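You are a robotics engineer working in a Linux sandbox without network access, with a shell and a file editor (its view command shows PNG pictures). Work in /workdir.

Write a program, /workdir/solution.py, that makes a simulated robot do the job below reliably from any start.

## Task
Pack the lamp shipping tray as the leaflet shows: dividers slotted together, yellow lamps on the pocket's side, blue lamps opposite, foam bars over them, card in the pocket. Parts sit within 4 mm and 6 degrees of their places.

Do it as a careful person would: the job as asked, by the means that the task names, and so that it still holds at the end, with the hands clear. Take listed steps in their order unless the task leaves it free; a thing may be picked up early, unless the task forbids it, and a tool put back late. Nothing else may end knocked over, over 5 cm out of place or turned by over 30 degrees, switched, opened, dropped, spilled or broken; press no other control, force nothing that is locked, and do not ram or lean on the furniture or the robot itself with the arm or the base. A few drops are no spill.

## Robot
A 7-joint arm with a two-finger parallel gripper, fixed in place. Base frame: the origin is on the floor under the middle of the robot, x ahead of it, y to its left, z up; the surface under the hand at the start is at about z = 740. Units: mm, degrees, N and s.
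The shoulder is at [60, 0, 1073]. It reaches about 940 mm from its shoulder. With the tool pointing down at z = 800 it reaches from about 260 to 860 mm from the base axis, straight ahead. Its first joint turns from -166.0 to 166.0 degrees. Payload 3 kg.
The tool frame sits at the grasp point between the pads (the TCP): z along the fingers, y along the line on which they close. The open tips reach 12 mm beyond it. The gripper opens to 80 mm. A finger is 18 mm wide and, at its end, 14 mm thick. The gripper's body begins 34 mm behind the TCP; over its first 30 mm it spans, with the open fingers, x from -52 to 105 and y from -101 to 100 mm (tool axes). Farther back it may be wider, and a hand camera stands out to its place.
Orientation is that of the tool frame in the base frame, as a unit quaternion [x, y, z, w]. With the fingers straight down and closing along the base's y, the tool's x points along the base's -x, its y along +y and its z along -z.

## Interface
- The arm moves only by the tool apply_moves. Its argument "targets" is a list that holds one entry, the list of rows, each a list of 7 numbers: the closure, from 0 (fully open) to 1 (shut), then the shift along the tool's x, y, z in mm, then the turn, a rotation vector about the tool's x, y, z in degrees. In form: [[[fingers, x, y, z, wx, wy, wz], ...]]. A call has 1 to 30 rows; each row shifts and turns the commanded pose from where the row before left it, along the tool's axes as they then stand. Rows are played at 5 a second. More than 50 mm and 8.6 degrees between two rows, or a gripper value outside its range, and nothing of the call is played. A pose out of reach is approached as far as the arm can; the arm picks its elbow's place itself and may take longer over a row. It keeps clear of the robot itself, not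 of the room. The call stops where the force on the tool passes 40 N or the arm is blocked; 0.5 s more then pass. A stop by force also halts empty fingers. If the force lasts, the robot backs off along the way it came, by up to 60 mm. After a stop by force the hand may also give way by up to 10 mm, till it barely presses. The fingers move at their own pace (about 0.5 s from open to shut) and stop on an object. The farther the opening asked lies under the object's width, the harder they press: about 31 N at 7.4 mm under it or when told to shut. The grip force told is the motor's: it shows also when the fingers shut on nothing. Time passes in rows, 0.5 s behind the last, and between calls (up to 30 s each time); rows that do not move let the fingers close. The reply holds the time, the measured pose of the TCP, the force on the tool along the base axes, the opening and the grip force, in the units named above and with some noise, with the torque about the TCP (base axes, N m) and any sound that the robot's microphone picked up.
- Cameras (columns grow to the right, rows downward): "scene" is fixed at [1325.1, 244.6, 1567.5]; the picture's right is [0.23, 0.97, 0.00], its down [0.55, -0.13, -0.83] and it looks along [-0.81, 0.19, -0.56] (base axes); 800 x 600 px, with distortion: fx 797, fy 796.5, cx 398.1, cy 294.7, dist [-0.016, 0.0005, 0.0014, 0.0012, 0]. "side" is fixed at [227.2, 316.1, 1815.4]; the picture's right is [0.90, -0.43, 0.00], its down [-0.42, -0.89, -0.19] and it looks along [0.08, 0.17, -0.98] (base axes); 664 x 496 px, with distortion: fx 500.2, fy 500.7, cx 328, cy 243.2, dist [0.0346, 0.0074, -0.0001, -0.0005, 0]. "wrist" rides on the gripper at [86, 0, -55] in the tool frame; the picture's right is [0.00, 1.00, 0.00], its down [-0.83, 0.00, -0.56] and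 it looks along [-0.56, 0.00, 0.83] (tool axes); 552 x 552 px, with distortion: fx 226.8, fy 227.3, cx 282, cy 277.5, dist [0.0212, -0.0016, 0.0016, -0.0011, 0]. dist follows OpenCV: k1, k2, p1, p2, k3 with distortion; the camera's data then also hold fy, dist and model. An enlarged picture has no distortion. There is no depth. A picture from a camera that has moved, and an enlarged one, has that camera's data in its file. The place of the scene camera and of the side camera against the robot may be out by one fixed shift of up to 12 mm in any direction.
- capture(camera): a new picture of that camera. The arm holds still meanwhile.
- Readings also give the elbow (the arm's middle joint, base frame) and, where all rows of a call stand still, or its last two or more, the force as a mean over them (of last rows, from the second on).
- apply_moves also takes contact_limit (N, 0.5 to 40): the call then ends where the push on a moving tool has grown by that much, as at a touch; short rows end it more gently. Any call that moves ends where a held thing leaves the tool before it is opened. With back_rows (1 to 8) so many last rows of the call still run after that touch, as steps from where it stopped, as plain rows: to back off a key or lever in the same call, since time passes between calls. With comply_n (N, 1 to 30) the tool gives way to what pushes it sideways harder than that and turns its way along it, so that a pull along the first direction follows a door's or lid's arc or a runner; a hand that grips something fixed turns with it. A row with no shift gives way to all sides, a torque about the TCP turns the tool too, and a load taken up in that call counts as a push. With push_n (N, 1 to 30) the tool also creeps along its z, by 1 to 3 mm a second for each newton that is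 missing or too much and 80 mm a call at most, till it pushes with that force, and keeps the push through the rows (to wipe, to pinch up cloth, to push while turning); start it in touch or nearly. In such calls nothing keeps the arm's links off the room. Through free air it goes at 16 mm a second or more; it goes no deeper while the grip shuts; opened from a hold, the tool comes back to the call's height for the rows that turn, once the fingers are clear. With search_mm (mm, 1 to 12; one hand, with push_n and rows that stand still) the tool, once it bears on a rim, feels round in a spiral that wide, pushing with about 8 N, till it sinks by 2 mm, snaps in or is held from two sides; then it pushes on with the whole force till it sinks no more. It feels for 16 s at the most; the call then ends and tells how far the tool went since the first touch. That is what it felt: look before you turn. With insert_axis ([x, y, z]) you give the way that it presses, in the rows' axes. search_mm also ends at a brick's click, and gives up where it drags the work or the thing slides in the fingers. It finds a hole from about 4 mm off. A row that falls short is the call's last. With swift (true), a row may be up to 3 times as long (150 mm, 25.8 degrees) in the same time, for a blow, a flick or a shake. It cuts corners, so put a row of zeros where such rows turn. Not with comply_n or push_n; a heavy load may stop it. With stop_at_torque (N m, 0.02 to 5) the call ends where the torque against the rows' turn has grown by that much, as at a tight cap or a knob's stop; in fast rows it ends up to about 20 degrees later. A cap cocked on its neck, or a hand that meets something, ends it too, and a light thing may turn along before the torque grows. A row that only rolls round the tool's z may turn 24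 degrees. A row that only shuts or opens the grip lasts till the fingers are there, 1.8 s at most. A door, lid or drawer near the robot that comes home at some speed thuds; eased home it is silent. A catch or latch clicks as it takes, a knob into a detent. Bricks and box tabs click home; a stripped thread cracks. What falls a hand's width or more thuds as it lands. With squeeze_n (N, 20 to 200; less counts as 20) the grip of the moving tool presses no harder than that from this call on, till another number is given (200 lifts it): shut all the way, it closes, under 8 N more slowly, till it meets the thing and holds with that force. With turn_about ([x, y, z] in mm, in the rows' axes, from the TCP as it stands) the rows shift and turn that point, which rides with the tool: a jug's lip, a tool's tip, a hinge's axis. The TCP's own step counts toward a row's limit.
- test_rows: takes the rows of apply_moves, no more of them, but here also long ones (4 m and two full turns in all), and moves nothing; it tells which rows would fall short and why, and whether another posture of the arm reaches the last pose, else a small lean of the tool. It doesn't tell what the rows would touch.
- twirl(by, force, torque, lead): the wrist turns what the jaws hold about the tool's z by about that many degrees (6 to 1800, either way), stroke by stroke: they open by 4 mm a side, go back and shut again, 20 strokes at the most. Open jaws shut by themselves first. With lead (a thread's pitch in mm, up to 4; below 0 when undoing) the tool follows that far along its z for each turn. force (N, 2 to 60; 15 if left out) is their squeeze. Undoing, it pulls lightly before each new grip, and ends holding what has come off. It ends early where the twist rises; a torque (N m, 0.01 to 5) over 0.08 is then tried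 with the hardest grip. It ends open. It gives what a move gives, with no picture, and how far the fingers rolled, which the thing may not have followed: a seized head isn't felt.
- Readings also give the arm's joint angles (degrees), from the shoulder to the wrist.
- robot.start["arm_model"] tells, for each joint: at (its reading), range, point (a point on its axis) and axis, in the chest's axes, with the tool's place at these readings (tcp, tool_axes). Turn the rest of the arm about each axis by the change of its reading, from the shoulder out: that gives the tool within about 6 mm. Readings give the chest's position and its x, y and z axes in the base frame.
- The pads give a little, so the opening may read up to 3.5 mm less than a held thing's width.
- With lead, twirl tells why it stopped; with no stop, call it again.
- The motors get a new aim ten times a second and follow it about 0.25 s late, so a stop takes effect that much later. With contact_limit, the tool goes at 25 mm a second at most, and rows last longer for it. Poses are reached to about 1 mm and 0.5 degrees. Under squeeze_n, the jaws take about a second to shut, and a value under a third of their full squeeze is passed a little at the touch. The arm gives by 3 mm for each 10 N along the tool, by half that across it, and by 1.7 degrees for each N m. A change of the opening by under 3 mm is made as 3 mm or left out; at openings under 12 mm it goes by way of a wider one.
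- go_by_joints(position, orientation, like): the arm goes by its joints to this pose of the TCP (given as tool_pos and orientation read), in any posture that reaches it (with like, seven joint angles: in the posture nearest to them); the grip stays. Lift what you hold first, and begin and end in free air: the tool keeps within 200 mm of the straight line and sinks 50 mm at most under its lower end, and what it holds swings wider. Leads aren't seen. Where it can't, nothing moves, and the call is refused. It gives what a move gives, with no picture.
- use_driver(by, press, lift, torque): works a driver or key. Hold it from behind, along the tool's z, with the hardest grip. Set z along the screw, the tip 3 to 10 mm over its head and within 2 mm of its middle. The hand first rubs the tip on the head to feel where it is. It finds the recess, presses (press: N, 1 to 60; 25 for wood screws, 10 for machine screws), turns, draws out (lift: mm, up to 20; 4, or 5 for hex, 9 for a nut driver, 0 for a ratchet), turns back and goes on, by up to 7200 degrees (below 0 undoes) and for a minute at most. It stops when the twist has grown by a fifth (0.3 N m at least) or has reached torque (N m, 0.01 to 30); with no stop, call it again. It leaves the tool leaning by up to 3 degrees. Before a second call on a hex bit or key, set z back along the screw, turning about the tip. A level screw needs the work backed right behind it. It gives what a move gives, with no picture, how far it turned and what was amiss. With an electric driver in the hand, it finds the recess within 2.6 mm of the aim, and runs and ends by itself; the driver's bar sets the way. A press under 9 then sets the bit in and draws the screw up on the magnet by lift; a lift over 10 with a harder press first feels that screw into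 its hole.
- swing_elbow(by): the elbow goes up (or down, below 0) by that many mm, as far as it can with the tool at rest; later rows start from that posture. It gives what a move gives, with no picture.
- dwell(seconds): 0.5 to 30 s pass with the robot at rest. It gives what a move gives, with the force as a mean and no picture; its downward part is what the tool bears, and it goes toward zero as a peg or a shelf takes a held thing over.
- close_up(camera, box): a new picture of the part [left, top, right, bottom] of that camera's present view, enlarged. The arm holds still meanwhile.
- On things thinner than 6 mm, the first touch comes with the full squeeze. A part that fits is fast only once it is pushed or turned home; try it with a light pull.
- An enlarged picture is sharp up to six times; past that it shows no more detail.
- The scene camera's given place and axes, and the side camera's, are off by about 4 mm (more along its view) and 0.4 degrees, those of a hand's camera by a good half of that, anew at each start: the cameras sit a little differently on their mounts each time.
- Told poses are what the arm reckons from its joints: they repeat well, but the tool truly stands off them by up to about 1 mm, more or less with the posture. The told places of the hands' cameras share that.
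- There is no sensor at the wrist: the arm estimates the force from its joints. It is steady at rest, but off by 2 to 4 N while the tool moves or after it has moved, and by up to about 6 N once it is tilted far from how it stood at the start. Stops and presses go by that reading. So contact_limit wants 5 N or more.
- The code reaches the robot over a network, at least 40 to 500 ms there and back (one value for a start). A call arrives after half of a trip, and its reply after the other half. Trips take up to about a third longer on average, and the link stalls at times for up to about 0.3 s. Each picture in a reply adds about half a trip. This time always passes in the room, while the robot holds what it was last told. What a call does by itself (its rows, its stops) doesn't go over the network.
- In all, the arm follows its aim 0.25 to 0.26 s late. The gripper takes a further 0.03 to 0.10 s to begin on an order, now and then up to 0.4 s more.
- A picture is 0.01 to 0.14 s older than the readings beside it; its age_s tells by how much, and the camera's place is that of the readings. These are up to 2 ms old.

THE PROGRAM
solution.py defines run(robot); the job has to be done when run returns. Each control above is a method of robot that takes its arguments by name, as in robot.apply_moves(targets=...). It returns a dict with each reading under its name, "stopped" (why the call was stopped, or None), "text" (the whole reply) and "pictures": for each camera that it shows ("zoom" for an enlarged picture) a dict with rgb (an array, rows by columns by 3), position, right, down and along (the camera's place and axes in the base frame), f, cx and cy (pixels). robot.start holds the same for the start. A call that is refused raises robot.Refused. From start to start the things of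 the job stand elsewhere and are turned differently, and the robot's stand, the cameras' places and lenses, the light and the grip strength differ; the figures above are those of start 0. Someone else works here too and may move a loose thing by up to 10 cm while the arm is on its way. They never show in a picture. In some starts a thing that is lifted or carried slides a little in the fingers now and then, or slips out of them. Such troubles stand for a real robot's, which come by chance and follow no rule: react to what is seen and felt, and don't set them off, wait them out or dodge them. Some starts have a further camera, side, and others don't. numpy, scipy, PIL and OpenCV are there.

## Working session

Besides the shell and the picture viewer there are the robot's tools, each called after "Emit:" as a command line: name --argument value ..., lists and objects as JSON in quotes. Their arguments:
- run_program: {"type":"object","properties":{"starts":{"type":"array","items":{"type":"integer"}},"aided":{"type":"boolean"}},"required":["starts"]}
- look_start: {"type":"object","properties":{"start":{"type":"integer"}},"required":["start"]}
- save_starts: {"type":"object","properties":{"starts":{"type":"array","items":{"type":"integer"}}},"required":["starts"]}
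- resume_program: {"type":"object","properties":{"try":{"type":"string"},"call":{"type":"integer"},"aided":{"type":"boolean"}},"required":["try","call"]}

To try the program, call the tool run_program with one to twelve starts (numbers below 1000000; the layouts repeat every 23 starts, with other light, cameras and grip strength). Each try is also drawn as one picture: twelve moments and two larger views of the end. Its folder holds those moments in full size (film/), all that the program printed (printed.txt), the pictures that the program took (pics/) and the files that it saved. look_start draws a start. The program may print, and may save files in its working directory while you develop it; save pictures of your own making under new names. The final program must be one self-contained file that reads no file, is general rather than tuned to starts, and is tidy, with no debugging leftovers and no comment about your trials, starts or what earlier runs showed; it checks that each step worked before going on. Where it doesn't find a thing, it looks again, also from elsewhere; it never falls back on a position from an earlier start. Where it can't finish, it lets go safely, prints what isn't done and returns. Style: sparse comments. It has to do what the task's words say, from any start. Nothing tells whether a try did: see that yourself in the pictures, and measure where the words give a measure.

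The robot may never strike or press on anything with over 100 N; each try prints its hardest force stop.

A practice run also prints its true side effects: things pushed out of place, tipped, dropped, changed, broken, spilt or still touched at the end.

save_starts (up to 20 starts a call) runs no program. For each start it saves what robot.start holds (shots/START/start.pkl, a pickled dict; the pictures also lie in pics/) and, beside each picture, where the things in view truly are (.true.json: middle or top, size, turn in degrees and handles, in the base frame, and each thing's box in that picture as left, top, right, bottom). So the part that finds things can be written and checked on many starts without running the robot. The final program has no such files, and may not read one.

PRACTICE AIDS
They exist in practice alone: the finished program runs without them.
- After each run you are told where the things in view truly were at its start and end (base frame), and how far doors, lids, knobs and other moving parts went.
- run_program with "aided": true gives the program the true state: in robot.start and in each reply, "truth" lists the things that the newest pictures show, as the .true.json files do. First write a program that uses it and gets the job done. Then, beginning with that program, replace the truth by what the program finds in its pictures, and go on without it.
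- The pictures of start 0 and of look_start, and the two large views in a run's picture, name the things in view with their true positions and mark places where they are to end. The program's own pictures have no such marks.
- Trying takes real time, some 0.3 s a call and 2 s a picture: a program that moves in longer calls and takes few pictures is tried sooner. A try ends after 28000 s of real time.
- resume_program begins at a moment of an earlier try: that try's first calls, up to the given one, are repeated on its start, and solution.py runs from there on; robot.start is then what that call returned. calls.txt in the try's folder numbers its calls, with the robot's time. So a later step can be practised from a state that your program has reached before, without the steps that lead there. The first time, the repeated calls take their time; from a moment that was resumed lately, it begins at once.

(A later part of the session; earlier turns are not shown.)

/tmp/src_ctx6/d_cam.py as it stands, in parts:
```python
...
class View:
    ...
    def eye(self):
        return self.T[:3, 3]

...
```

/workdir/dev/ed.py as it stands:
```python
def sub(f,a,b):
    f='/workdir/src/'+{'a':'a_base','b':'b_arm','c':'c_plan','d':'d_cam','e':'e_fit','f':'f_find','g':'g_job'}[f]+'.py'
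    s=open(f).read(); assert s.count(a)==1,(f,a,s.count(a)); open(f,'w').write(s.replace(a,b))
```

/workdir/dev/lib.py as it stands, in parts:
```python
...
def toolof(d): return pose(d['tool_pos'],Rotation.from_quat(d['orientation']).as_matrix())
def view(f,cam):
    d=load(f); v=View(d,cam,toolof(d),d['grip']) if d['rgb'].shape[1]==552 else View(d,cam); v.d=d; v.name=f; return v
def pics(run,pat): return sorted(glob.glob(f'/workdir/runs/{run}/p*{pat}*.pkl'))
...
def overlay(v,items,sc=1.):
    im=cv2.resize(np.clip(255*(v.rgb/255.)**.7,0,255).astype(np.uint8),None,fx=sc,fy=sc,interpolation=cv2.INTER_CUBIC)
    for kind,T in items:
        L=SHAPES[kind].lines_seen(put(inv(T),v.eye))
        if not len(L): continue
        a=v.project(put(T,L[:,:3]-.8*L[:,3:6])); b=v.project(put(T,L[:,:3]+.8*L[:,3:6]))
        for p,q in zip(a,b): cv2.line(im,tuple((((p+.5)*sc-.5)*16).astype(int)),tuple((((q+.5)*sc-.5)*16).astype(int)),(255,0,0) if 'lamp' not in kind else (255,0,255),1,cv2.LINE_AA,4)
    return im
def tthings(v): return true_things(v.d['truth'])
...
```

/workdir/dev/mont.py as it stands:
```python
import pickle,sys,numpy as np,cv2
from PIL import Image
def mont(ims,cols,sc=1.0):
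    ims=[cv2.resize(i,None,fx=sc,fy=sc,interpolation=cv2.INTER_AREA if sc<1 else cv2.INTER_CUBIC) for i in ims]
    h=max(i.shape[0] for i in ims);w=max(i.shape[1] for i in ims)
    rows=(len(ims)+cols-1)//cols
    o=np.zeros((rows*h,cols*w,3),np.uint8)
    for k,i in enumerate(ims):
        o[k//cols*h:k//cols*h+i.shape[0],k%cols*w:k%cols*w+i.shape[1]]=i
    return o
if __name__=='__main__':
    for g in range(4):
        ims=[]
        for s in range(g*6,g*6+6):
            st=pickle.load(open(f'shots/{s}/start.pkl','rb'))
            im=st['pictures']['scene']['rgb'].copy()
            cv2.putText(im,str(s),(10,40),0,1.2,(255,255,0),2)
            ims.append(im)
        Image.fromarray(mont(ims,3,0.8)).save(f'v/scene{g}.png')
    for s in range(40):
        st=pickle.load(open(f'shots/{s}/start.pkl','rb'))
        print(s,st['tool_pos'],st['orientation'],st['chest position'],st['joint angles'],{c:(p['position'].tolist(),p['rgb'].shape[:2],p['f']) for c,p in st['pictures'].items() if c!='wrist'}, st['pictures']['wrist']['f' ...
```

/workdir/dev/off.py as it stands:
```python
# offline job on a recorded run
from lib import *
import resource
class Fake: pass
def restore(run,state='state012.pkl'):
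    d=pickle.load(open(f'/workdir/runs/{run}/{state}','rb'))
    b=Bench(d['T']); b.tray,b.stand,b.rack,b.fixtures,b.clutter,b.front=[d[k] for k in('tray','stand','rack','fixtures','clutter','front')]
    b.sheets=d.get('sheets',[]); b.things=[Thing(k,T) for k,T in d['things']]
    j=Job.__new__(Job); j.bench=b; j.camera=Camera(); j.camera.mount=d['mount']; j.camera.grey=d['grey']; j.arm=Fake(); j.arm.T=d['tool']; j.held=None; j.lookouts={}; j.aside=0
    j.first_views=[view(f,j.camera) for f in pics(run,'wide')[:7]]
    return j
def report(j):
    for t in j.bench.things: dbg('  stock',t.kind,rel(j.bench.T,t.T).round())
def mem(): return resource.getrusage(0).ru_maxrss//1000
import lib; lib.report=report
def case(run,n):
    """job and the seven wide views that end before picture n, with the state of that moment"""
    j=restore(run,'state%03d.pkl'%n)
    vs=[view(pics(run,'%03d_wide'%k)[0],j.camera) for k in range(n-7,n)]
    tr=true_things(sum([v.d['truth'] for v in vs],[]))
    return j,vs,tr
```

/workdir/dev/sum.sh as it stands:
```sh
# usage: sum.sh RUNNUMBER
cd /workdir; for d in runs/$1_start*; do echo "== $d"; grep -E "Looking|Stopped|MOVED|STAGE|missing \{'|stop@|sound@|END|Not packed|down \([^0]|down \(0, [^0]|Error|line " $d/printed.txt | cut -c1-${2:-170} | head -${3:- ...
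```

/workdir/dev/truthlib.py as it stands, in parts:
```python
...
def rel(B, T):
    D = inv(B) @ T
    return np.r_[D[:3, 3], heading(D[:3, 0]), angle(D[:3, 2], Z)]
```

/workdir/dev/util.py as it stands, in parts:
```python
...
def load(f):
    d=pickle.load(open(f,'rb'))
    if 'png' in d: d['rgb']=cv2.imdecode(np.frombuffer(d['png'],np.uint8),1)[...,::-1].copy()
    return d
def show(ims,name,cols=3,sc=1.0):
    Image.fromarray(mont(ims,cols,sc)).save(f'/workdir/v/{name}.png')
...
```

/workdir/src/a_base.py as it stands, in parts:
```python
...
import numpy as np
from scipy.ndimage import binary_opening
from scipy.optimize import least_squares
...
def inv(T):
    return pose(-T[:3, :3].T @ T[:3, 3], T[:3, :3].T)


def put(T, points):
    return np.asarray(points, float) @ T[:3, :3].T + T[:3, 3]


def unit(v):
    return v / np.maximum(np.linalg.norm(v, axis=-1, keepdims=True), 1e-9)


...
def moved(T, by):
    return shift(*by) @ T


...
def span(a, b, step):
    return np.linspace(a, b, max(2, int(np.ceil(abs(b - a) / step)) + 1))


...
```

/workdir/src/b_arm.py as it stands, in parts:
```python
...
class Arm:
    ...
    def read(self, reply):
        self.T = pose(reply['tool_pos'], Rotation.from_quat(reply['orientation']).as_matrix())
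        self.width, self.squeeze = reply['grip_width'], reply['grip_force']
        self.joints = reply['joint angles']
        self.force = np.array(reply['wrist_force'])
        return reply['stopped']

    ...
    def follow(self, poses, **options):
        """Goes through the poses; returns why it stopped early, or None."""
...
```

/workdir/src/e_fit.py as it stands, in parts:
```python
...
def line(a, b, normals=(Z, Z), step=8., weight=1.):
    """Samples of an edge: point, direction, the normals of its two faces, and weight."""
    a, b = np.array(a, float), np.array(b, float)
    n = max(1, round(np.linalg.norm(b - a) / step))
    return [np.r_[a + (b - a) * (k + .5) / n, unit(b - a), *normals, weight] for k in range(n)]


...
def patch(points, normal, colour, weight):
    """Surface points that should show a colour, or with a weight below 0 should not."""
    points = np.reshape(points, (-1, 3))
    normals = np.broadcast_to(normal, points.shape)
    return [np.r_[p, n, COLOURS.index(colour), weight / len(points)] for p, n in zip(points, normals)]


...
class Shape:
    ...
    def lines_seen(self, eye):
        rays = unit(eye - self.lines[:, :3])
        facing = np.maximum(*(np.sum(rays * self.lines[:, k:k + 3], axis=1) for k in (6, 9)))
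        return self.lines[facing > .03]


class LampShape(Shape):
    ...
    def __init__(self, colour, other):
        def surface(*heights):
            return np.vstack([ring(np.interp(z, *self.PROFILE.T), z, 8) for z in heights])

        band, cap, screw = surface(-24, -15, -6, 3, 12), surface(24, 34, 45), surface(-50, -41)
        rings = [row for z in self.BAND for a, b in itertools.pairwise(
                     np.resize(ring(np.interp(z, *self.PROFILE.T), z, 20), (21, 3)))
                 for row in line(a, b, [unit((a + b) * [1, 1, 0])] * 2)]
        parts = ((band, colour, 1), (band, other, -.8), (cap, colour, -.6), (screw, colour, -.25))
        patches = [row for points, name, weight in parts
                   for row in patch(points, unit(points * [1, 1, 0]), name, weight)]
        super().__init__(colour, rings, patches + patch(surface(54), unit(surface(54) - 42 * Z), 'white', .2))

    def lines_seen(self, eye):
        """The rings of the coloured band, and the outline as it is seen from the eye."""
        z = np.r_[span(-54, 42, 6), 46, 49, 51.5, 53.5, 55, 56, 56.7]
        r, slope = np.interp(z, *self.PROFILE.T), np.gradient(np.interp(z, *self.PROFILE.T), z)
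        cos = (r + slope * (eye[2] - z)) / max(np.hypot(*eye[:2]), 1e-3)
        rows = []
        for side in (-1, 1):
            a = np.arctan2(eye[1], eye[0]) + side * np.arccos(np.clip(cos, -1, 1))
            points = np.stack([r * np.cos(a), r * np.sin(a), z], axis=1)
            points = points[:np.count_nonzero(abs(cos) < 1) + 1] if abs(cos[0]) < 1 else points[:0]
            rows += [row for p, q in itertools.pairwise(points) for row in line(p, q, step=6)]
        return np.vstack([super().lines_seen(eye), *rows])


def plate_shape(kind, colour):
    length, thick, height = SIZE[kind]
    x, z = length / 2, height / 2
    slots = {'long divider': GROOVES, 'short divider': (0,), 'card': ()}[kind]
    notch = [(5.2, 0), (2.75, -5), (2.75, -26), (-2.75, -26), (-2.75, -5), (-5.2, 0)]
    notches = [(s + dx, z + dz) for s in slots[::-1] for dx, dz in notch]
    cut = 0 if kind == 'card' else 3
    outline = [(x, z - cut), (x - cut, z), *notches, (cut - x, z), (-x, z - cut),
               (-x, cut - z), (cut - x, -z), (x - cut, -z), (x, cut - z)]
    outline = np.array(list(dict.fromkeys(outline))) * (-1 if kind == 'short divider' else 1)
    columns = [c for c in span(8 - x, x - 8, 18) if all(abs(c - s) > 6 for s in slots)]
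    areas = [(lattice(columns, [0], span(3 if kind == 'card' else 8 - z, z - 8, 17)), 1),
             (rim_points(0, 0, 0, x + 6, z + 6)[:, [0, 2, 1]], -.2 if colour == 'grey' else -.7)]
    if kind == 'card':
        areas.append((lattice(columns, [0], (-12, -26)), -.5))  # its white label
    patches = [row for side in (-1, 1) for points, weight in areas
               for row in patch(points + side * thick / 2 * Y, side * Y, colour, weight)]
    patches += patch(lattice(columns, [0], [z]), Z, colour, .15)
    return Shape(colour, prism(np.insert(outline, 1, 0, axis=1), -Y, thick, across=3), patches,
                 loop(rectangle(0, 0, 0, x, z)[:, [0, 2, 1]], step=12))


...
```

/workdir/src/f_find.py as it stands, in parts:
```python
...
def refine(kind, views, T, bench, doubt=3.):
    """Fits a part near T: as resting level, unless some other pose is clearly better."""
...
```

```bash
cd /workdir; sh dev/sum.sh 033 170 20; ls runs/033_start73 | grep -v pkl; ls runs/033_start73/film | head -30; ls runs/033_start73/pics | tail -4; ls runs | tail -3
```

```text
== runs/033_start71
foam bar STAGE cost 112 G [0. 0. 6.] [-0. -0. 90.] from [  39. -138.    9. -177.    0.] to [ 220. -180.    9.  180.    0.] [call 320 p59 t549 real 306 cpu 89 365MB]
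   down (-2.5, 0) aim 3 height 4.7 [-0.4  0.   2.4] 1.2
END [call 392 p68 t663 real 349 cpu 93 365MB]
== runs/033_start73
blue lamp STAGE cost 151 G [-6.  0. 32.] [ -0. -55.   0.] from [-350.  152.   57.   75.    0.] to [-360.  -50.   57. -150.    0.] [call 190 p36 t339 real 214 cpu 69 370MB
Looking again: the blue lamp is not where it was
blue lamp STAGE cost 154 G [-6.  0. 32.] [ -0. -68.   0.] from [-350.  152.   57.   75.    0.] to [-360. -170.   57.   30.    0.] [call 228 p44 t394 real 249 cpu 89 440MB
Looking again: something is in the way of the hand
blue lamp STAGE cost 203 G [-6.  0. 32.] [ -0. -55.   0.] from [-350.  153.   57.   75.    0.] to [-360.  -50.   57. -150.    0.] [call 274 p53 t472 real 290 cpu 110 494M
Looking again: the blue lamp is not where it was
blue lamp STAGE cost 144 G [ 0.  0. 38.] [ -0. -32.   0.] from [-350.  152.   57.  105.    0.] to [-360.   10.   57.   90.    0.] [call 308 p61 t537 real 329 cpu 132 494M
   MOVED by [-52.   15.5   0.   -1.9   0. ] 
   stop@466: stopped in row 2: the held thing left the tool; the commanded pose is  [-0.9 -0.3 -0.3]
foam bar STAGE cost 57 G [0. 0. 6.] [-0. -0. 90.] from [  33. -138.    9.  176.    0.] to [ 220. -180.    9.  180.    0.] [call 501 p95 t878 real 452 cpu 158 494MB]
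END [call 570 p104 t995 real 492 cpu 162 494MB]
== runs/033_start74
blue lamp STAGE cost 99 G [ 0.  0. 32.] [ -0. -42.   0.] from [-346.  189.   57.  105.    0.] to [-340.  -10.   57.   75.    0.] [call 181 p36 t388 real 222 cpu 69 351MB]
foam bar STAGE cost 94 G [0. 0. 6.] [-0. -0. 90.] from [  36. -149.    9.  179.    0.] to [ -60. -200.    9.  180.    0.] [call 326 p63 t697 real 342 cpu 93 351MB]
   down (-2.5, 0) aim 1 height 0.4 [ 1.1  3.1 -1.6] 1.4
END [call 402 p72 t842 real 386 cpu 98 351MB]
== runs/033_start75
foam bar STAGE cost 72 G [-54.   0.   6.] [-9.  9. 90.] from [ -30. -129.    9. -180.    0.] to [  80. -220.    9.  180.    0.] [call 326 p59 t541 real 366 cpu 148 451MB]
END [call 393 p68 t648 real 402 cpu 153 451MB]
calls.txt
film
film.png
pics
printed.txt
solution.py
00_0s.png
01_22s.png
02_94s.png
03_123s.png
04_159s.png
05_228s.png
06_289s.png
07_419s.png
08_527s.png
09_663s.png
10_915s.png
11_995s.png
601_zoom.json
601_zoom.png
618_zoom.json
618_zoom.png
033_start73
033_start74
033_start75
```

```bash
cd /workdir; grep -vE "^       |stock (foam|card|short|long)" runs/033_start73/printed.txt | cut -c1-200 | awk '/blue lamp/ && !s {s=1} s' | sed -n 1,200p | grep -vE "seated|in hand|stock yellow" | sed -n 18,62p; sed -n '/stop@466/,+8p' runs/033_start73/printed.txt | cut -c1-200; grep -B6 "stop@466" runs/033_start73/printed.txt | cut -c1-200; cd dev; cat > t1.py <<'E'
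from off import *
import util
r='033_start73'
fs=[pics(r,'%03d'%k)[0] for k in (36,44,45,53,61,62)]
print([os.path.basename(f) for f in fs])
j=restore(r,'state044.pkl')
th=[t for t in j.bench.things if t.kind=='blue lamp' and rel(j.bench.T,t.T)[1]>140][0]
ims=[]
for f in fs:
    v=view(f,j.camera)
    ims.append(cv2.resize(overlay(v,[(th.kind,th.T)]),(520,520)))
util.show(ims,'a',3)
E
python3 t1.py
```

```text
short divider packs cost 33 G [19.  0. 22.] [-0.  0.  0.] from [278. -51.  31. -90.   0.] to [  0.   0.  59. -90.   0.] [call 86 p18 t162 real 135 cpu 49 370MB]
   look e0.55 c0.38 shift [0.4 0.4 0. ] 
   look e0.61 c0.36 shift [0.1 0.1 0. ] 
   gripped 3.1 42.0 off [ 0.1 -0.3  0.4]  [ 21.  45.  -3.  95.   4.  40. -29.]
   down (0, 0) aim -3 height -0.4 [-1.7 -2.6  4.8] 3.1
   rests e0.48 c0.38 [-0.9 -0.2  0.  -0.1  0. ]  true 
short divider packs cost 53 G [44.  0. 22.] [-0. 12.  0.] from [212. -51.  31. -90.   0.] to [ 54.   0.  59. -90.   0.] [call 105 p21 t194 real 146 cpu 50 370MB]
   look e0.60 c0.38 shift [0.6 0.  0. ] 
   look e0.49 c0.33 shift [-0.   0.4  0. ] 
   gripped 3.1 42.3 off [0.6 1.  0.3]  [ 20.  36.   3. 116.  10.  17. -32.]
   down (0, 0) aim -3 height -0.3 [-1.8  0.   2.9] 3.1
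   rests e0.45 c0.38 [-0.8  0.7  0.   0.3  0. ]  true 
blue lamp packs cost 38 G [ 0.  0. 38.] [-0.  0.  0.] from [-331. -219.   57.  -90.    0.] to [-81.  33.  63. -90.   0.] [call 127 p24 t228 real 165 cpu 55 370MB]
   look e0.58 c0.32 shift [0.2 0.1 0. ] 
   look e0.70 c0.49 shift [0.2 0.4 0. ] 
   gripped 30.2 42.1 off [ 0.3 -0.3 -0.8]  [ 66.  23.  11. 127.  -9.  30.  39.]
   down (0, 0) aim -3 height -0.2 [-0.1 -1.   6.1] 30.2
   rests e0.65 c0.43 [-1.1 -0.1  0.  -0.2  0. ]  true 
blue lamp packs cost 45 G [ 0.  0. 38.] [-0.  0.  0.] from [-244. -235.   57. -135.    0.] to [ -27.   33.   63. -135.    0.] [call 148 p28 t267 real 182 cpu 60 370MB]
   look e0.61 c0.49 shift [0.1 0.  0. ] 
   look e0.74 c0.59 shift [0.1 0.1 0. ] 
   gripped 30.5 41.7 off [ 0.1 -0.1  1. ]  [ 64.  16.   7. 139.  -4.  26.  74.]
   down (0, 0) aim -1 height -0.1 [-0.4 -0.4  0.6] 30.5
   rests e0.56 c0.49 [ 0.7 -1.3  0.  -0.1  0. ]  true 
blue lamp packs cost 48 G [ 0.  0. 38.] [ -0. -12.   0.] from [-179. -233.   57.  -75.    0.] to [  81.   33.   63. -135.    0.] [call 171 p32 t306 real 196 cpu 62 370MB]
   look e0.56 c0.20 shift [0.1 0.1 0. ] 
   look e0.70 c0.39 shift [-0.1  0.3  0. ] 
   gripped 30.7 42.1 off [0.7 0.1 0.8]  [ 55.  17.   9. 135.  -3.  41.   6.]
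   down (0, 0) aim -1 height -0.2 [-1.6 -0.6 -0.7] 30.7
   rests e0.63 c0.29 [-0.  -1.7  0.   0.3  0. ]  true 
blue lamp STAGE cost 151 G [-6.  0. 32.] [ -0. -55.   0.] from [-350.  152.   57.   75.    0.] to [-360.  -50.   57. -150.    0.] [call 190 p36 t339 real 214 cpu 69 370MB]
   look e0.00 c0.27 shift [0.2 0.3 0. ] 
Looking again: the blue lamp is not where it was
[call 193 p37 t353 real 218 cpu 69 370MB]
  stock blue lamp [-350.  152.   57.   45.    0.] 
  missing {} front -275.0 [call 228 p44 t394 real 244 cpu 83 440MB]
blue lamp STAGE cost 154 G [-6.  0. 32.] [ -0. -68.   0.] from [-350.  152.   57.   75.    0.] to [-360. -170.   57.   30.    0.] [call 228 p44 t394 real 249 cpu 89 440MB]
   look e0.41 c0.40 shift [-0.  -0.2 -0. ] 
   look e0.44 c0.44 shift [-0.1 -0.1  0. ] 
Looking again: something is in the way of the hand
[call 240 p46 t433 real 257 cpu 89 440MB]
  stock blue lamp [-350.  153.   57.   45.    0.] 
  missing {} front -275.0 [call 274 p53 t472 real 283 cpu 104 494MB]
blue lamp STAGE cost 203 G [-6.  0. 32.] [ -0. -55.   0.] from [-350.  153.   57.   75.    0.] to [-360.  -50.   57. -150.    0.] [call 274 p53 t472 real 290 cpu 110 494MB]
   look e0.00 c0.15 shift [ 0.2 -0.2  0. ] 
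   stop@466: stopped in row 2: the held thing left the tool; the commanded pose is  [-0.9 -0.3 -0.3]
   gripped 26.9 31.5 off [-0.1  0.2  0.2]  [ 55.  27.  -2. 140.   4.  13. -87.]
   in hand 
   down (0, 0) aim -1 height 33.8 [-1.5 -0.3  1.3] 26.9
   seated e0.28 c0.24 [0.5 2.1 0.  0.3 0. ]
   rests e0.43 c0.65 [-2.9  7.9  0.   0.1  0. ]  true 
foam bar packs cost 47 G [0. 0. 6.] [-0.  0.  0.] from [-3. 41. 93.  0.  0.] to [ 0. 33. 96.  0.  0.] [call 475 p90 t840 real 435 cpu 151 494MB]
   look e0.43 c0.61 shift [ 0.8 -1.9  8.1] 
       foam bar [ 8. 55. 20. -1.  3.] e0.38 c0.02
       foam bar [  32. -138.    9.  176.    0.] e0.74 c0.72
       foam bar [  20. -205.    9.    2.    0.] e0.68 c0.29
   look e0.70 c0.71 shift [ 0.1 -0.1  0. ] 
       foam bar [ -34. -207.    9.    2.    0.] e0.71 c0.71
       foam bar [  20. -206.    9.    2.    0.] e0.67 c0.23
       foam bar [ -84. -209.    9.    2.    0.] e0.46 c0.65
   stop@466: stopped in row 2: the held thing left the tool; the commanded pose is  [-0.9 -0.3 -0.3]
['p036_pre_blue_lamp.pkl', 'p044_pre_blue_lamp.pkl', 'p045_low_blue_lamp.pkl', 'p053_pre_blue_lamp.pkl', 'p061_pre_blue_lamp.pkl', 'p062_low_blue_lamp.pkl']
```

View /workdir/v/a.png

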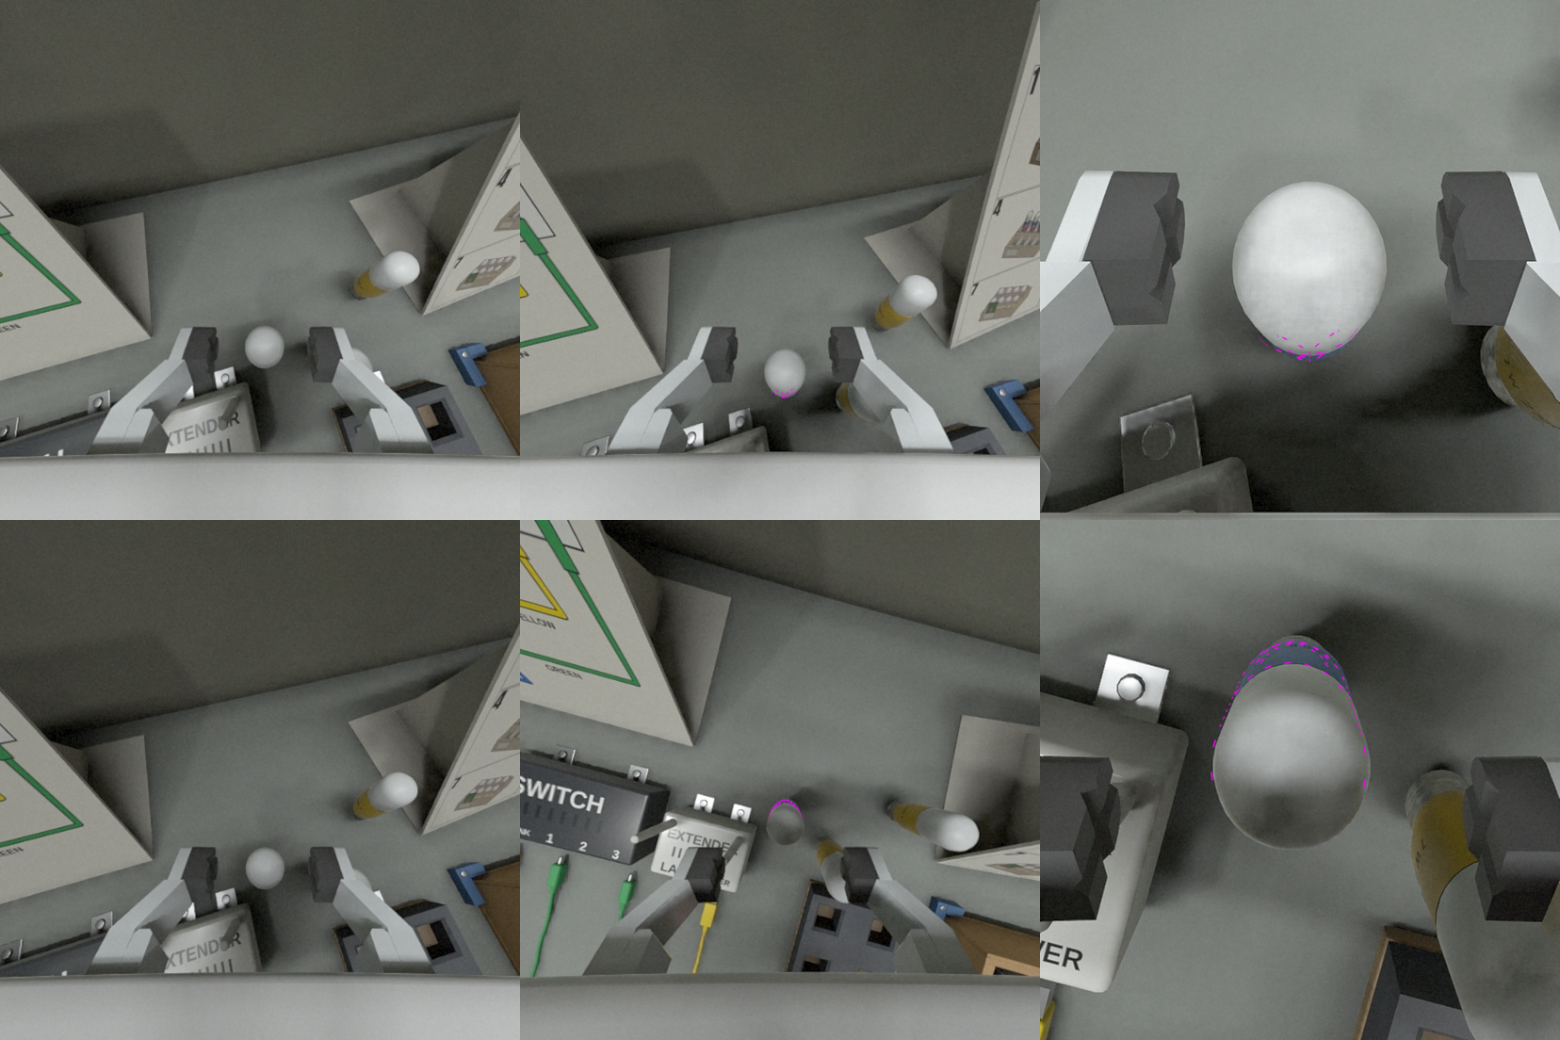

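```bash
cd /workdir; grep -vE "^       |stock" runs/033_start73/printed.txt | awk '/^foam bar/ && !s {s=1} s' | cut -c1-190 | head -42; cd dev; cat > t1.py <<'E'
from off import *
import util
r='033_start73'
fs=[f for f in pics(r,'foam')]
print([os.path.basename(f) for f in fs])
util.show([cv2.resize(util.load(f)['rgb'],(460,460)) for f in fs[:8]],'a',4)
E
python3 t1.py
```

```text
foam bar packs cost 31 G [0. 0. 6.] [-0.  0.  0.] from [  19. -219.    9.    4.    0.] to [ 0. 33. 96.  0.  0.] [call 445 p85 t790 real 416 cpu 147 494MB]
   look e0.78 c0.75 shift [-0.2 -0.2  0. ] 
   look e0.07 c0.04 shift [-0. -0.  0.] 
   MOVED by [-52.   15.5   0.   -1.9   0. ] 
foam bar packs cost 43 G [-54.   0.   6.] [-0.  0.  0.] from [ -34. -207.    9.    2.    0.] to [ 0. 33. 96.  0.  0.] [call 454 p87 t808 real 422 cpu 149 494MB]
   look e0.75 c0.72 shift [0.  0.2 0. ] 
   look e0.70 c0.71 shift [ 0.1 -0.1  0. ] 
   stop@466: stopped in row 2: the held thing left the tool; the commanded pose is  [-0.9 -0.3 -0.3]
   gripped 26.9 31.5 off [-0.1  0.2  0.2]  [ 55.  27.  -2. 140.   4.  13. -87.]
   in hand 
   down (0, 0) aim -1 height 33.8 [-1.5 -0.3  1.3] 26.9
   seated e0.28 c0.24 [0.5 2.1 0.  0.3 0. ]
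   rests e0.43 c0.65 [-2.9  7.9  0.   0.1  0. ]  true 
foam bar packs cost 47 G [0. 0. 6.] [-0.  0.  0.] from [-3. 41. 93.  0.  0.] to [ 0. 33. 96.  0.  0.] [call 475 p90 t840 real 435 cpu 151 494MB]
   look e0.43 c0.61 shift [ 0.8 -1.9  8.1] 
foam bar packs cost 44 G [0. 0. 6.] [-0.  0.  0.] from [ -2.  39. 101.   0.  11.] to [ 0. 33. 96.  0.  0.] [call 477 p91 t842 real 437 cpu 152 494MB]
   look e0.50 c0.65 shift [ 4.2 -0.6  4.7] 
foam bar packs cost 32 G [0. 0. 6.] [-0.  0.  0.] from [  2.  39. 106.   0.  15.] to [ 0. 33. 96.  0.  0.] [call 479 p92 t846 real 439 cpu 154 494MB]
   look e0.44 c0.62 shift [1.9 0.7 2.4] 
   look e0.37 c0.61 shift [-0.8 -0.8  0.2] 
   gripped 46.1 43.5 off [ 0.3  1.1 -0.5]  [ 44.  62.  -2.  50.  -0.  87. -93.]
   in hand 
   down (0, 0) aim -1 height 0.8 [0.1 0.5 3.8] 48.7
   seated e0.67 c0.63 [-0.3 -0.5  0.  -0.2  0. ]
   rests e0.67 c0.63 [-0.3 -0.5  0.  -0.2  0. ]  true 
foam bar STAGE cost 57 G [0. 0. 6.] [-0. -0. 90.] from [  33. -138.    9.  176.    0.] to [ 220. -180.    9.  180.    0.] [call 501 p95 t878 real 452 cpu 158 494MB]
   look e0.74 c0.84 shift [0.3 0.2 0. ] 
   look e0.63 c0.66 shift [ 0.2 -0.   0. ] 
   gripped 14.6 22.2 off [-0.5  0.1  0. ]  [ 54.  34. -14. 125.  21.  22. -17.]
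   in hand 
   rests e0.74 c0.84 [-0.6  0.1  0.   0.3  0. ]  true 
foam bar packs cost 48 G [0. 0. 6.] [-0.  0.  0.] from [ 221. -180.    9. -180.    0.] to [  0. -33.  96.   0.   0.] [call 523 p98 t919 real 465 cpu 160 494MB]
   look e0.78 c0.75 shift [0.2 0.2 0. ] 
   look e0.75 c0.73 shift [-0.1  0.2  0. ] 
   gripped 30.0 15.3 off [-0.1  0.2 -0.5]  [ 42.  38. -21. 122.  30.  26.  43.]
   in hand 
   down (0, 0) aim -1 height 31.0 [ 0.   0.3 -1.3] 41.3
   seated e0.68 c0.66 [ 1.7 -0.3  0.  -0.4  0. ]
   rests e0.68 c0.66 [ 1.7 -0.3  0.  -0.4  0. ]  true 
card packs cost 52 G [19.   0.  34.5] [-0. 12.  0.] from [179. -50.  44. -90.   0.] to [-55. -78.  76.   0.   0.] [call 547 p101 t959 real 481 cpu 162 494MB]
   look e0.57 c0.22 shift [-0.1 -0.1  0. ] 
   look e0.77 c0.38 shift [0.5 0.4 0. ] 
['p085_pre_foam_bar.pkl', 'p086_low_foam_bar.pkl', 'p087_pre_foam_bar.pkl', 'p088_low_foam_bar.pkl', 'p089_post_foam_bar.pkl', 'p090_pre_foam_bar.pkl', 'p091_pre_foam_bar.pkl', 'p092_pre_foam_bar.pkl', 'p093_low_foam_bar.pkl', 'p094_post_foam_bar.pkl', 'p095_pre_foam_bar.pkl', 'p096_low_foam_bar.pkl', 'p097_post_foam_bar.pkl', 'p098_pre_foam_bar.pkl', 'p099_low_foam_bar.pkl', 'p100_post_foam_bar.pkl']
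```

View /workdir/v/a.png

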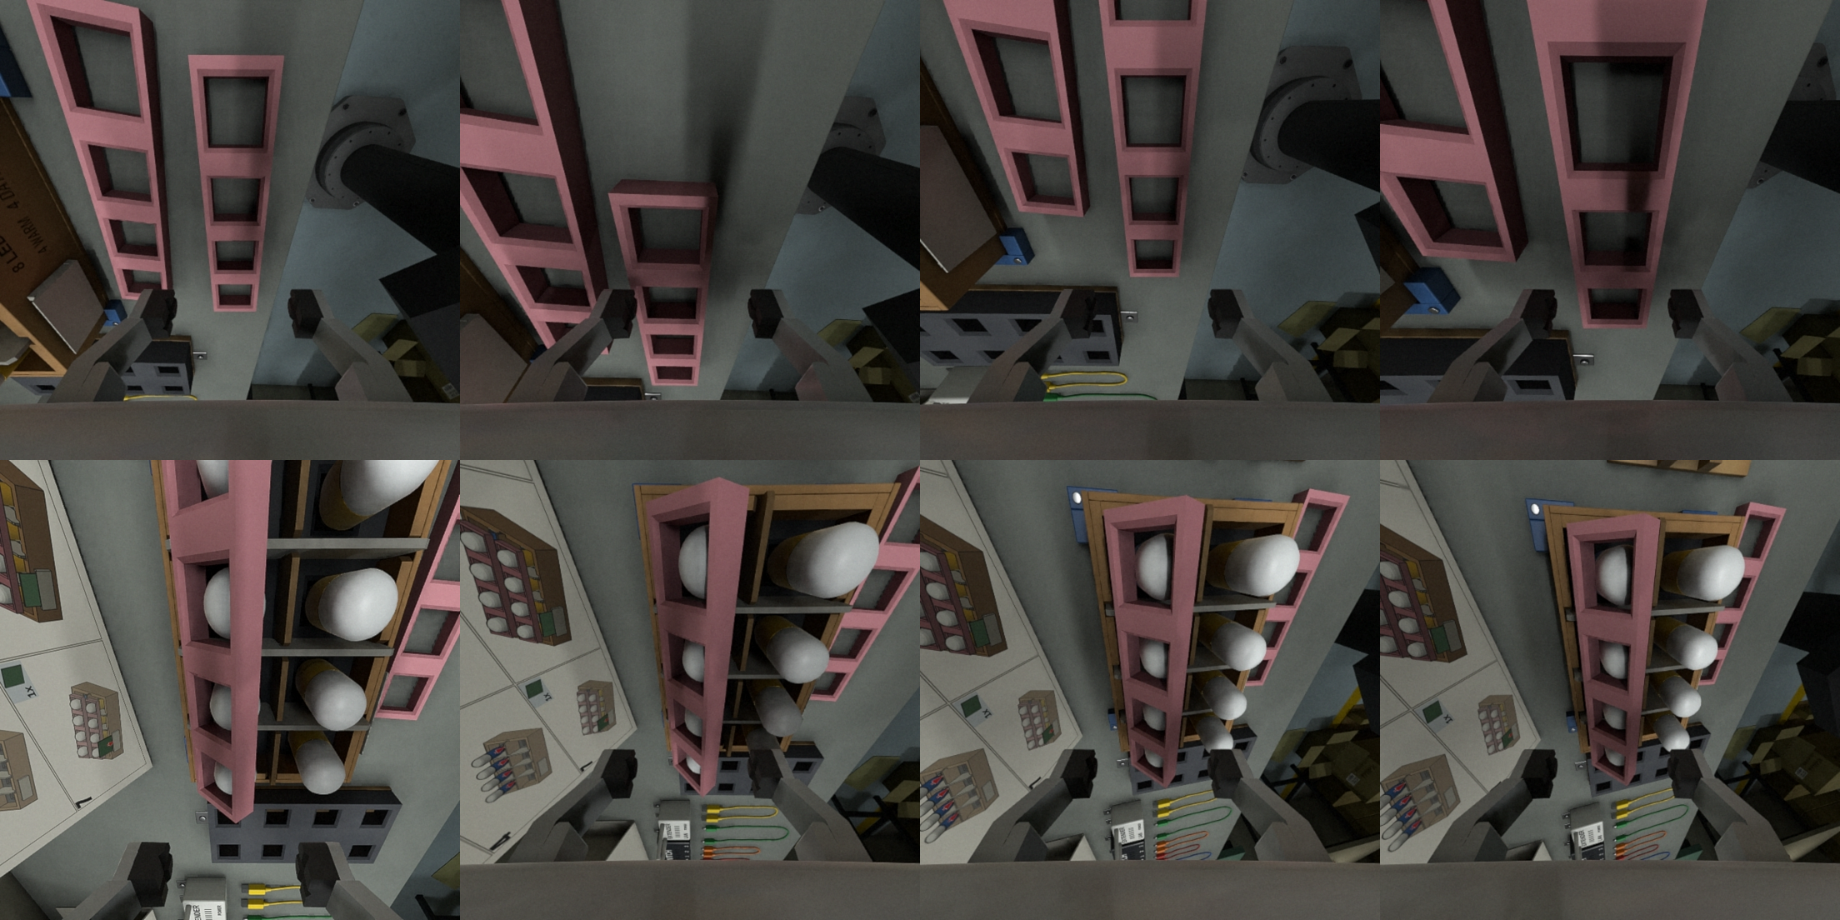

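```bash
cd /workdir; python3 - <<'E'
import sys; sys.path.insert(0,'/workdir/dev')
from ed import sub
sub('b','''        if self.follow([self.T] * 2):  # a stop by force halts the fingers too
''','''        if 'force' in (self.follow([self.T] * 2) or ''):  # such a stop halts the fingers too
''')
import glob,re
rows=[]
for f in sorted(glob.glob('runs/0[23]*/printed.txt')):
    L=open(f).read().split('\n'); cur=None
    for l in L:
        if l.startswith('foam bar packs'): cur=dict(run=f[5:16],G=re.search(r'G \[(.*?)\] \[(.*?)\]',l).groups(),down=[])
        elif not l.startswith(' '): cur=None
        elif cur is not None:
            if 'gripped' in l: cur['grip']=l.split()[1:3]
            if l.startswith('   down'): cur['down'].append((re.search(r'height (\S+)',l).group(1),l.split()[-1]))
            if l.startswith('   rests'): cur['rests']=[float(x) for x in re.search(r'\[(.*?)\]',l).group(1).split()]; rows.append(cur); cur=None
import numpy as np
print(len(rows))
for r in rows:
    if r['down'] and (float(r['down'][0][0])>6 or np.linalg.norm(r['rests'][:3])>3): print(r['run'],r['G'][0].split()[0],r['G'][1].split()[1],r['grip'],r['down'],r['rests'][:3])
E
grep -A1 "row [12]: the held thing left" runs/*/printed.txt | grep -B1 gripped | cut -c1-150
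```

```text
39
022_start47 0. -24. ['31.5', '10.7'] [('30.6', '31.8')] [0.9, 0.3, 0.0]
022_start47 0. -24. ['31.5', '11.1'] [('30.3', '42.0')] [-0.6, -1.0, 0.0]
022_start51 0. 0. ['31.7', '10.7'] [('26.1', '44.3')] [0.0, 0.5, 0.0]
022_start51 0. 0. ['31.7', '10.9'] [('30.3', '42.5')] [-0.1, 1.1, 0.0]
022_start55 0. 0. ['31.3', '12.2'] [('30.7', '40.7')] [-0.9, -1.0, 0.0]
023_start49 0. 0. ['31.1', '13.1'] [('30.7', '39.2')] [-0.8, -0.8, 0.0]
023_start59 -54. 12. ['32.5', '9.7'] [('1.5', '46.8')] [54.6, -0.5, 0.0]
023_start59 0. 0. ['46.2', '23.8'] [('0.5', '46.8')] [-53.9, 0.7, 0.0]
023_start61 0. -24. ['30.2', '14.2'] [('31.1', '42.4')] [-0.6, -0.6, 0.0]
023_start61 -54. -12. ['30.2', '14.4'] [('30.4', '42.6')] [-1.1, 0.1, 0.0]
023_start62 0. 0. ['31.0', '11.8'] [('31.1', '31.0')] [-0.4, -0.2, 0.0]
024_start63 0. 0. ['31.2', '11.7'] [('30.7', '41.0')] [-0.2, 1.0, 0.0]
024_start63 0. 0. ['30.8', '12.6'] [('30.6', '31.2')] [0.9, 0.1, 0.0]
024_start64 0. 0. ['32.6', '9.5'] [('30.2', '43.1')] [0.2, 0.1, 0.0]
024_start66 0. 0. ['31.1', '11.5'] [('31.0', '31.1')] [0.7, -0.2, 0.0]
031_start69 0. 0. ['31.0', '10.1'] [('30.7', '41.1')] [-0.5, 0.1, 0.0]
031_start69 0. 0. ['31.4', '11.4'] [('30.2', '41.3')] [-0.4, -0.2, 0.0]
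031_start72 0. 0. ['31.2', '12.0'] [('32.2', '31.2')] [-0.6, 0.1, 0.0]
031_start82 0. 0. ['30.1', '14.9'] [('31.4', '31.0')] [-0.8, -0.5, 0.0]
031_start93 0. -24. ['30.9', '13.3'] [('33.9', '41.7')] [-0.2, -0.0, 0.0]
033_start71 0. 0. ['31.6', '11.3'] [('33.5', '31.6')] [-0.7, -0.5, 0.0]
033_start71 0. 12. ['31.6', '11.4'] [('33.2', '31.6')] [0.5, -0.2, 0.0]
033_start73 -54. 0. ['26.9', '31.5'] [('33.8', '26.9')] [-2.9, 7.9, 0.0]
033_start73 0. 0. ['30.0', '15.3'] [('31.0', '41.3')] [1.7, -0.3, 0.0]
033_start74 0. 0. ['31.6', '10.9'] [('29.4', '42.9')] [-0.5, 0.2, 0.0]
033_start74 0. 0. ['31.6', '11.7'] [('30.6', '41.6')] [-0.3, 0.8, 0.0]
033_start75 0. 0. ['30.2', '14.9'] [('30.9', '39.7')] [-0.6, 0.4, 0.0]
033_start75 0. 0. ['29.6', '15.9'] [('29.9', '40.3')] [-0.2, 0.1, 0.0]
runs/033_start73/printed.txt:   stop@466: stopped in row 2: the held thing left the tool; the commanded pose is  [-0.9 -0.3 -0.3]
runs/033_start73/printed.txt-   gripped 26.9 31.5 off [-0.1  0.2  0.2]  [ 55.  27.  -2. 140.   4.  13. -87.]
```

```bash
cd /workdir; cp -r src bak/src_ctx8a; python3 - <<'E'
import sys; sys.path.insert(0,'/workdir/dev')
from ed import sub
s=open('src/e_fit.py').read()
a=s.index('''        z = np.r_[span(-54, 42, 6), 46''')
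b=s.index('''def plate_shape''')
s=s[:a]+'''        z, r, rows = self.heights, self.radii, [super().lines_seen(eye)]
        cos = (r + self.slopes * (eye[2] - z)) / max(np.hypot(*eye[:2]), 4)
        for side in (-1, 1):
            a = np.arctan2(eye[1], eye[0]) + side * np.arccos(np.clip(cos, -1, 1))
            points = np.stack([r * np.cos(a), r * np.sin(a), z], axis=1)
            way = np.cumsum(np.linalg.norm(np.gradient(points, axis=0), axis=1))
            rows += [line(points[i], points[j]) for i, j in itertools.pairwise(
                np.unique(np.searchsorted(way, span(0, way[-1], 5)))) if np.mean(abs(cos[i:j]) < 1) > .5]
        rows = np.vstack(rows)
        sight = rows[:, None, :3] + span(10, 100, 10)[:, None] * unit(eye - rows[:, None, :3])
        hidden = np.hypot(sight[..., 0], sight[..., 1]) < np.interp(sight[..., 2], z, r, 0, 0) - .5
        return rows[~hidden.any(axis=1)]


'''+s[b:]
s=s.replace('''patch(surface(54), unit(surface(54) - 42 * Z), 'white', .2))
''','''patch(surface(54), unit(surface(54) - 42 * Z), 'white', .2))
        self.heights = span(-54, 56.8, .05)
        self.radii = np.interp(self.heights, *self.PROFILE.T)
        self.slopes = gaussian_filter1d(np.gradient(self.radii, self.heights), 20, mode='nearest')
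''')
open('src/e_fit.py','w').write(s)
sub('a','from scipy.ndimage import binary_opening','from scipy.ndimage import binary_opening, gaussian_filter1d')
E
cd dev; cat > lampeval.py <<'E'
from off import *
import lib
new=LampShape.lines_seen
def old(self, eye):
    z = np.r_[span(-54, 42, 6), 46, 49, 51.5, 53.5, 55, 56, 56.7]
    r, slope = np.interp(z, *self.PROFILE.T), np.gradient(np.interp(z, *self.PROFILE.T), z)
    cos = (r + slope * (eye[2] - z)) / max(np.hypot(*eye[:2]), 1e-3)
    rows = []
    for side in (-1, 1):
        a = np.arctan2(eye[1], eye[0]) + side * np.arccos(np.clip(cos, -1, 1))
        points = np.stack([r * np.cos(a), r * np.sin(a), z], axis=1)
        points = points[:np.count_nonzero(abs(cos) < 1) + 1] if abs(cos[0]) < 1 else points[:0]
        rows += [row for p, q in itertools.pairwise(points) for row in line(p, q, step=6)]
    return np.vstack([Shape.lines_seen(self,eye), *rows])
res=[]
rng=np.random.default_rng(0)
for run in sys.argv[1:]:
    j=restore(run)
    for f in pics(run,'lamp'):
        what=os.path.basename(f).split('_')[1]; kind=os.path.basename(f).split('_')[2]+' lamp'
        if what=='hand': continue
        v=view(f,j.camera); tool=toolof(v.d)
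        c=[t for t in tthings(v) if t.kind==kind]
        if not c: continue
        t=min(c,key=lambda t:np.linalg.norm((t.T-tool)[:2,3]))
        if t.raw['tilt']>3 or np.linalg.norm((t.T-tool)[:2,3])>30: continue
        e=put(inv(t.T),v.eye); ang=np.degrees(np.arctan2(np.hypot(*e[:2]),e[2]))
        T0=moved(t.T,np.r_[rng.normal(0,1.2,2),0]); row=[what,ang]
        for fn in (old,new):
            LampShape.lines_seen=fn; t0=time.time()
            r=refine(kind,[v],T0,j.bench)
            row+=[r.edges,np.linalg.norm((r.T-t.T)[:3,3]),time.time()-t0]
        res.append(row)
for what in ('pre','low','post'):
    for lo,hi in ((0,10),(10,20),(20,30),(30,90)):
        a=np.array([r[1:] for r in res if r[0]==what and lo<=r[1]<hi])
        if len(a): print(what,lo,hi,len(a),'old e %.2f min %.2f err %.2f max %.2f t %.2f | new e %.2f min %.2f err %.2f max %.2f t %.2f'%(a[:,1].mean(),a[:,1].min(),a[:,2].mean(),a[:,2].max(),a[:,3].mean(),a[:,4].mean(),a[:,4].min(),a[:,5].mean(),a[:,5].max(),a[:,6].mean()))
E
export OMP_NUM_THREADS=1; python3 lampeval.py 031_start69 031_start72 031_start82 031_start93 024_start63 024_start64 024_start66 023_start59 023_start61 023_start62; python3 t1.py >/dev/null; cat > t1.py <<'E'
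from off import *
import util
r='033_start73'
fs=[pics(r,'%03d'%k)[0] for k in (36,45,62)]
j=restore(r,'state044.pkl')
th=[t for t in j.bench.things if t.kind=='blue lamp' and rel(j.bench.T,t.T)[1]>140][0]
ims=[]
for f in fs:
    v=view(f,j.camera); q=refine(th.kind,[v],th.T,j.bench); print(q.edges,rel(th.T,q.T))
    im=overlay(v,[(th.kind,q.T)],2); ims.append(im[500:1000,300:800] if 'pre' in f else im[300:900,250:850][::1,::1])
r='031_start93'; j=restore(r,'state095.pkl')
th=[t for t in j.bench.things if t.kind=='yellow lamp' and t.tilt>45][0]
for k in (86,118,127):
    v=view(pics(r,'%03d'%k)[0],j.camera); q=refine(th.kind,[v],th.T,j.bench); print(q.edges,rel(th.T,q.T))
    ims.append(overlay(v,[(th.kind,q.T)]))
util.show([cv2.resize(i,(480,480)) for i in ims],'a',3)
E
python3 t1.py
```

```text
pre 0 10 2 old e 0.57 min 0.56 err 1.36 max 1.51 t 0.09 | new e 0.69 min 0.68 err 1.27 max 1.78 t 0.03
pre 10 20 12 old e 0.61 min 0.53 err 0.95 max 1.82 t 0.10 | new e 0.63 min 0.51 err 0.92 max 1.90 t 0.03
pre 20 30 55 old e 0.64 min 0.54 err 0.94 max 2.12 t 0.10 | new e 0.65 min 0.55 err 0.87 max 1.89 t 0.03
pre 30 90 14 old e 0.61 min 0.47 err 0.81 max 1.63 t 0.10 | new e 0.63 min 0.50 err 0.82 max 1.68 t 0.03
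low 0 10 1 old e 0.45 min 0.45 err 0.68 max 0.68 t 0.10 | new e 0.77 min 0.77 err 0.52 max 0.52 t 0.04
low 10 20 6 old e 0.64 min 0.57 err 1.43 max 3.91 t 0.12 | new e 0.75 min 0.71 err 1.02 max 1.49 t 0.04
low 20 30 7 old e 0.68 min 0.66 err 1.00 max 1.74 t 0.11 | new e 0.71 min 0.68 err 0.93 max 1.40 t 0.03
low 30 90 69 old e 0.72 min 0.55 err 0.89 max 2.31 t 0.11 | new e 0.71 min 0.49 err 0.88 max 2.20 t 0.04
post 0 10 2 old e 0.46 min 0.42 err 1.36 max 1.50 t 0.10 | new e 0.77 min 0.76 err 1.13 max 1.14 t 0.03
post 10 20 7 old e 0.62 min 0.60 err 1.25 max 1.92 t 0.10 | new e 0.77 min 0.66 err 1.21 max 1.73 t 0.03
post 20 30 61 old e 0.60 min 0.51 err 0.85 max 2.29 t 0.10 | new e 0.63 min 0.52 err 0.80 max 2.18 t 0.03
post 30 90 13 old e 0.54 min 0.44 err 0.86 max 1.96 t 0.10 | new e 0.51 min 0.41 err 1.05 max 4.04 t 0.05
0.7417714689907274 [ 0.39 -0.34  0.    0.    0.  ]
0.8046572038469328 [ 0.79 -0.81  0.    0.    0.  ]
0.7675157547093574 [ 0.58 -0.15  0.    0.    0.  ]
0.6626223255992527 [ 0.   -0.21 -0.02 -0.    0.01]
0.6703627648807707 [ 0.    1.69 -1.67 -0.    2.16]
0.7778804739160988 [ 0.   -0.21  0.27 -0.    0.18]
```

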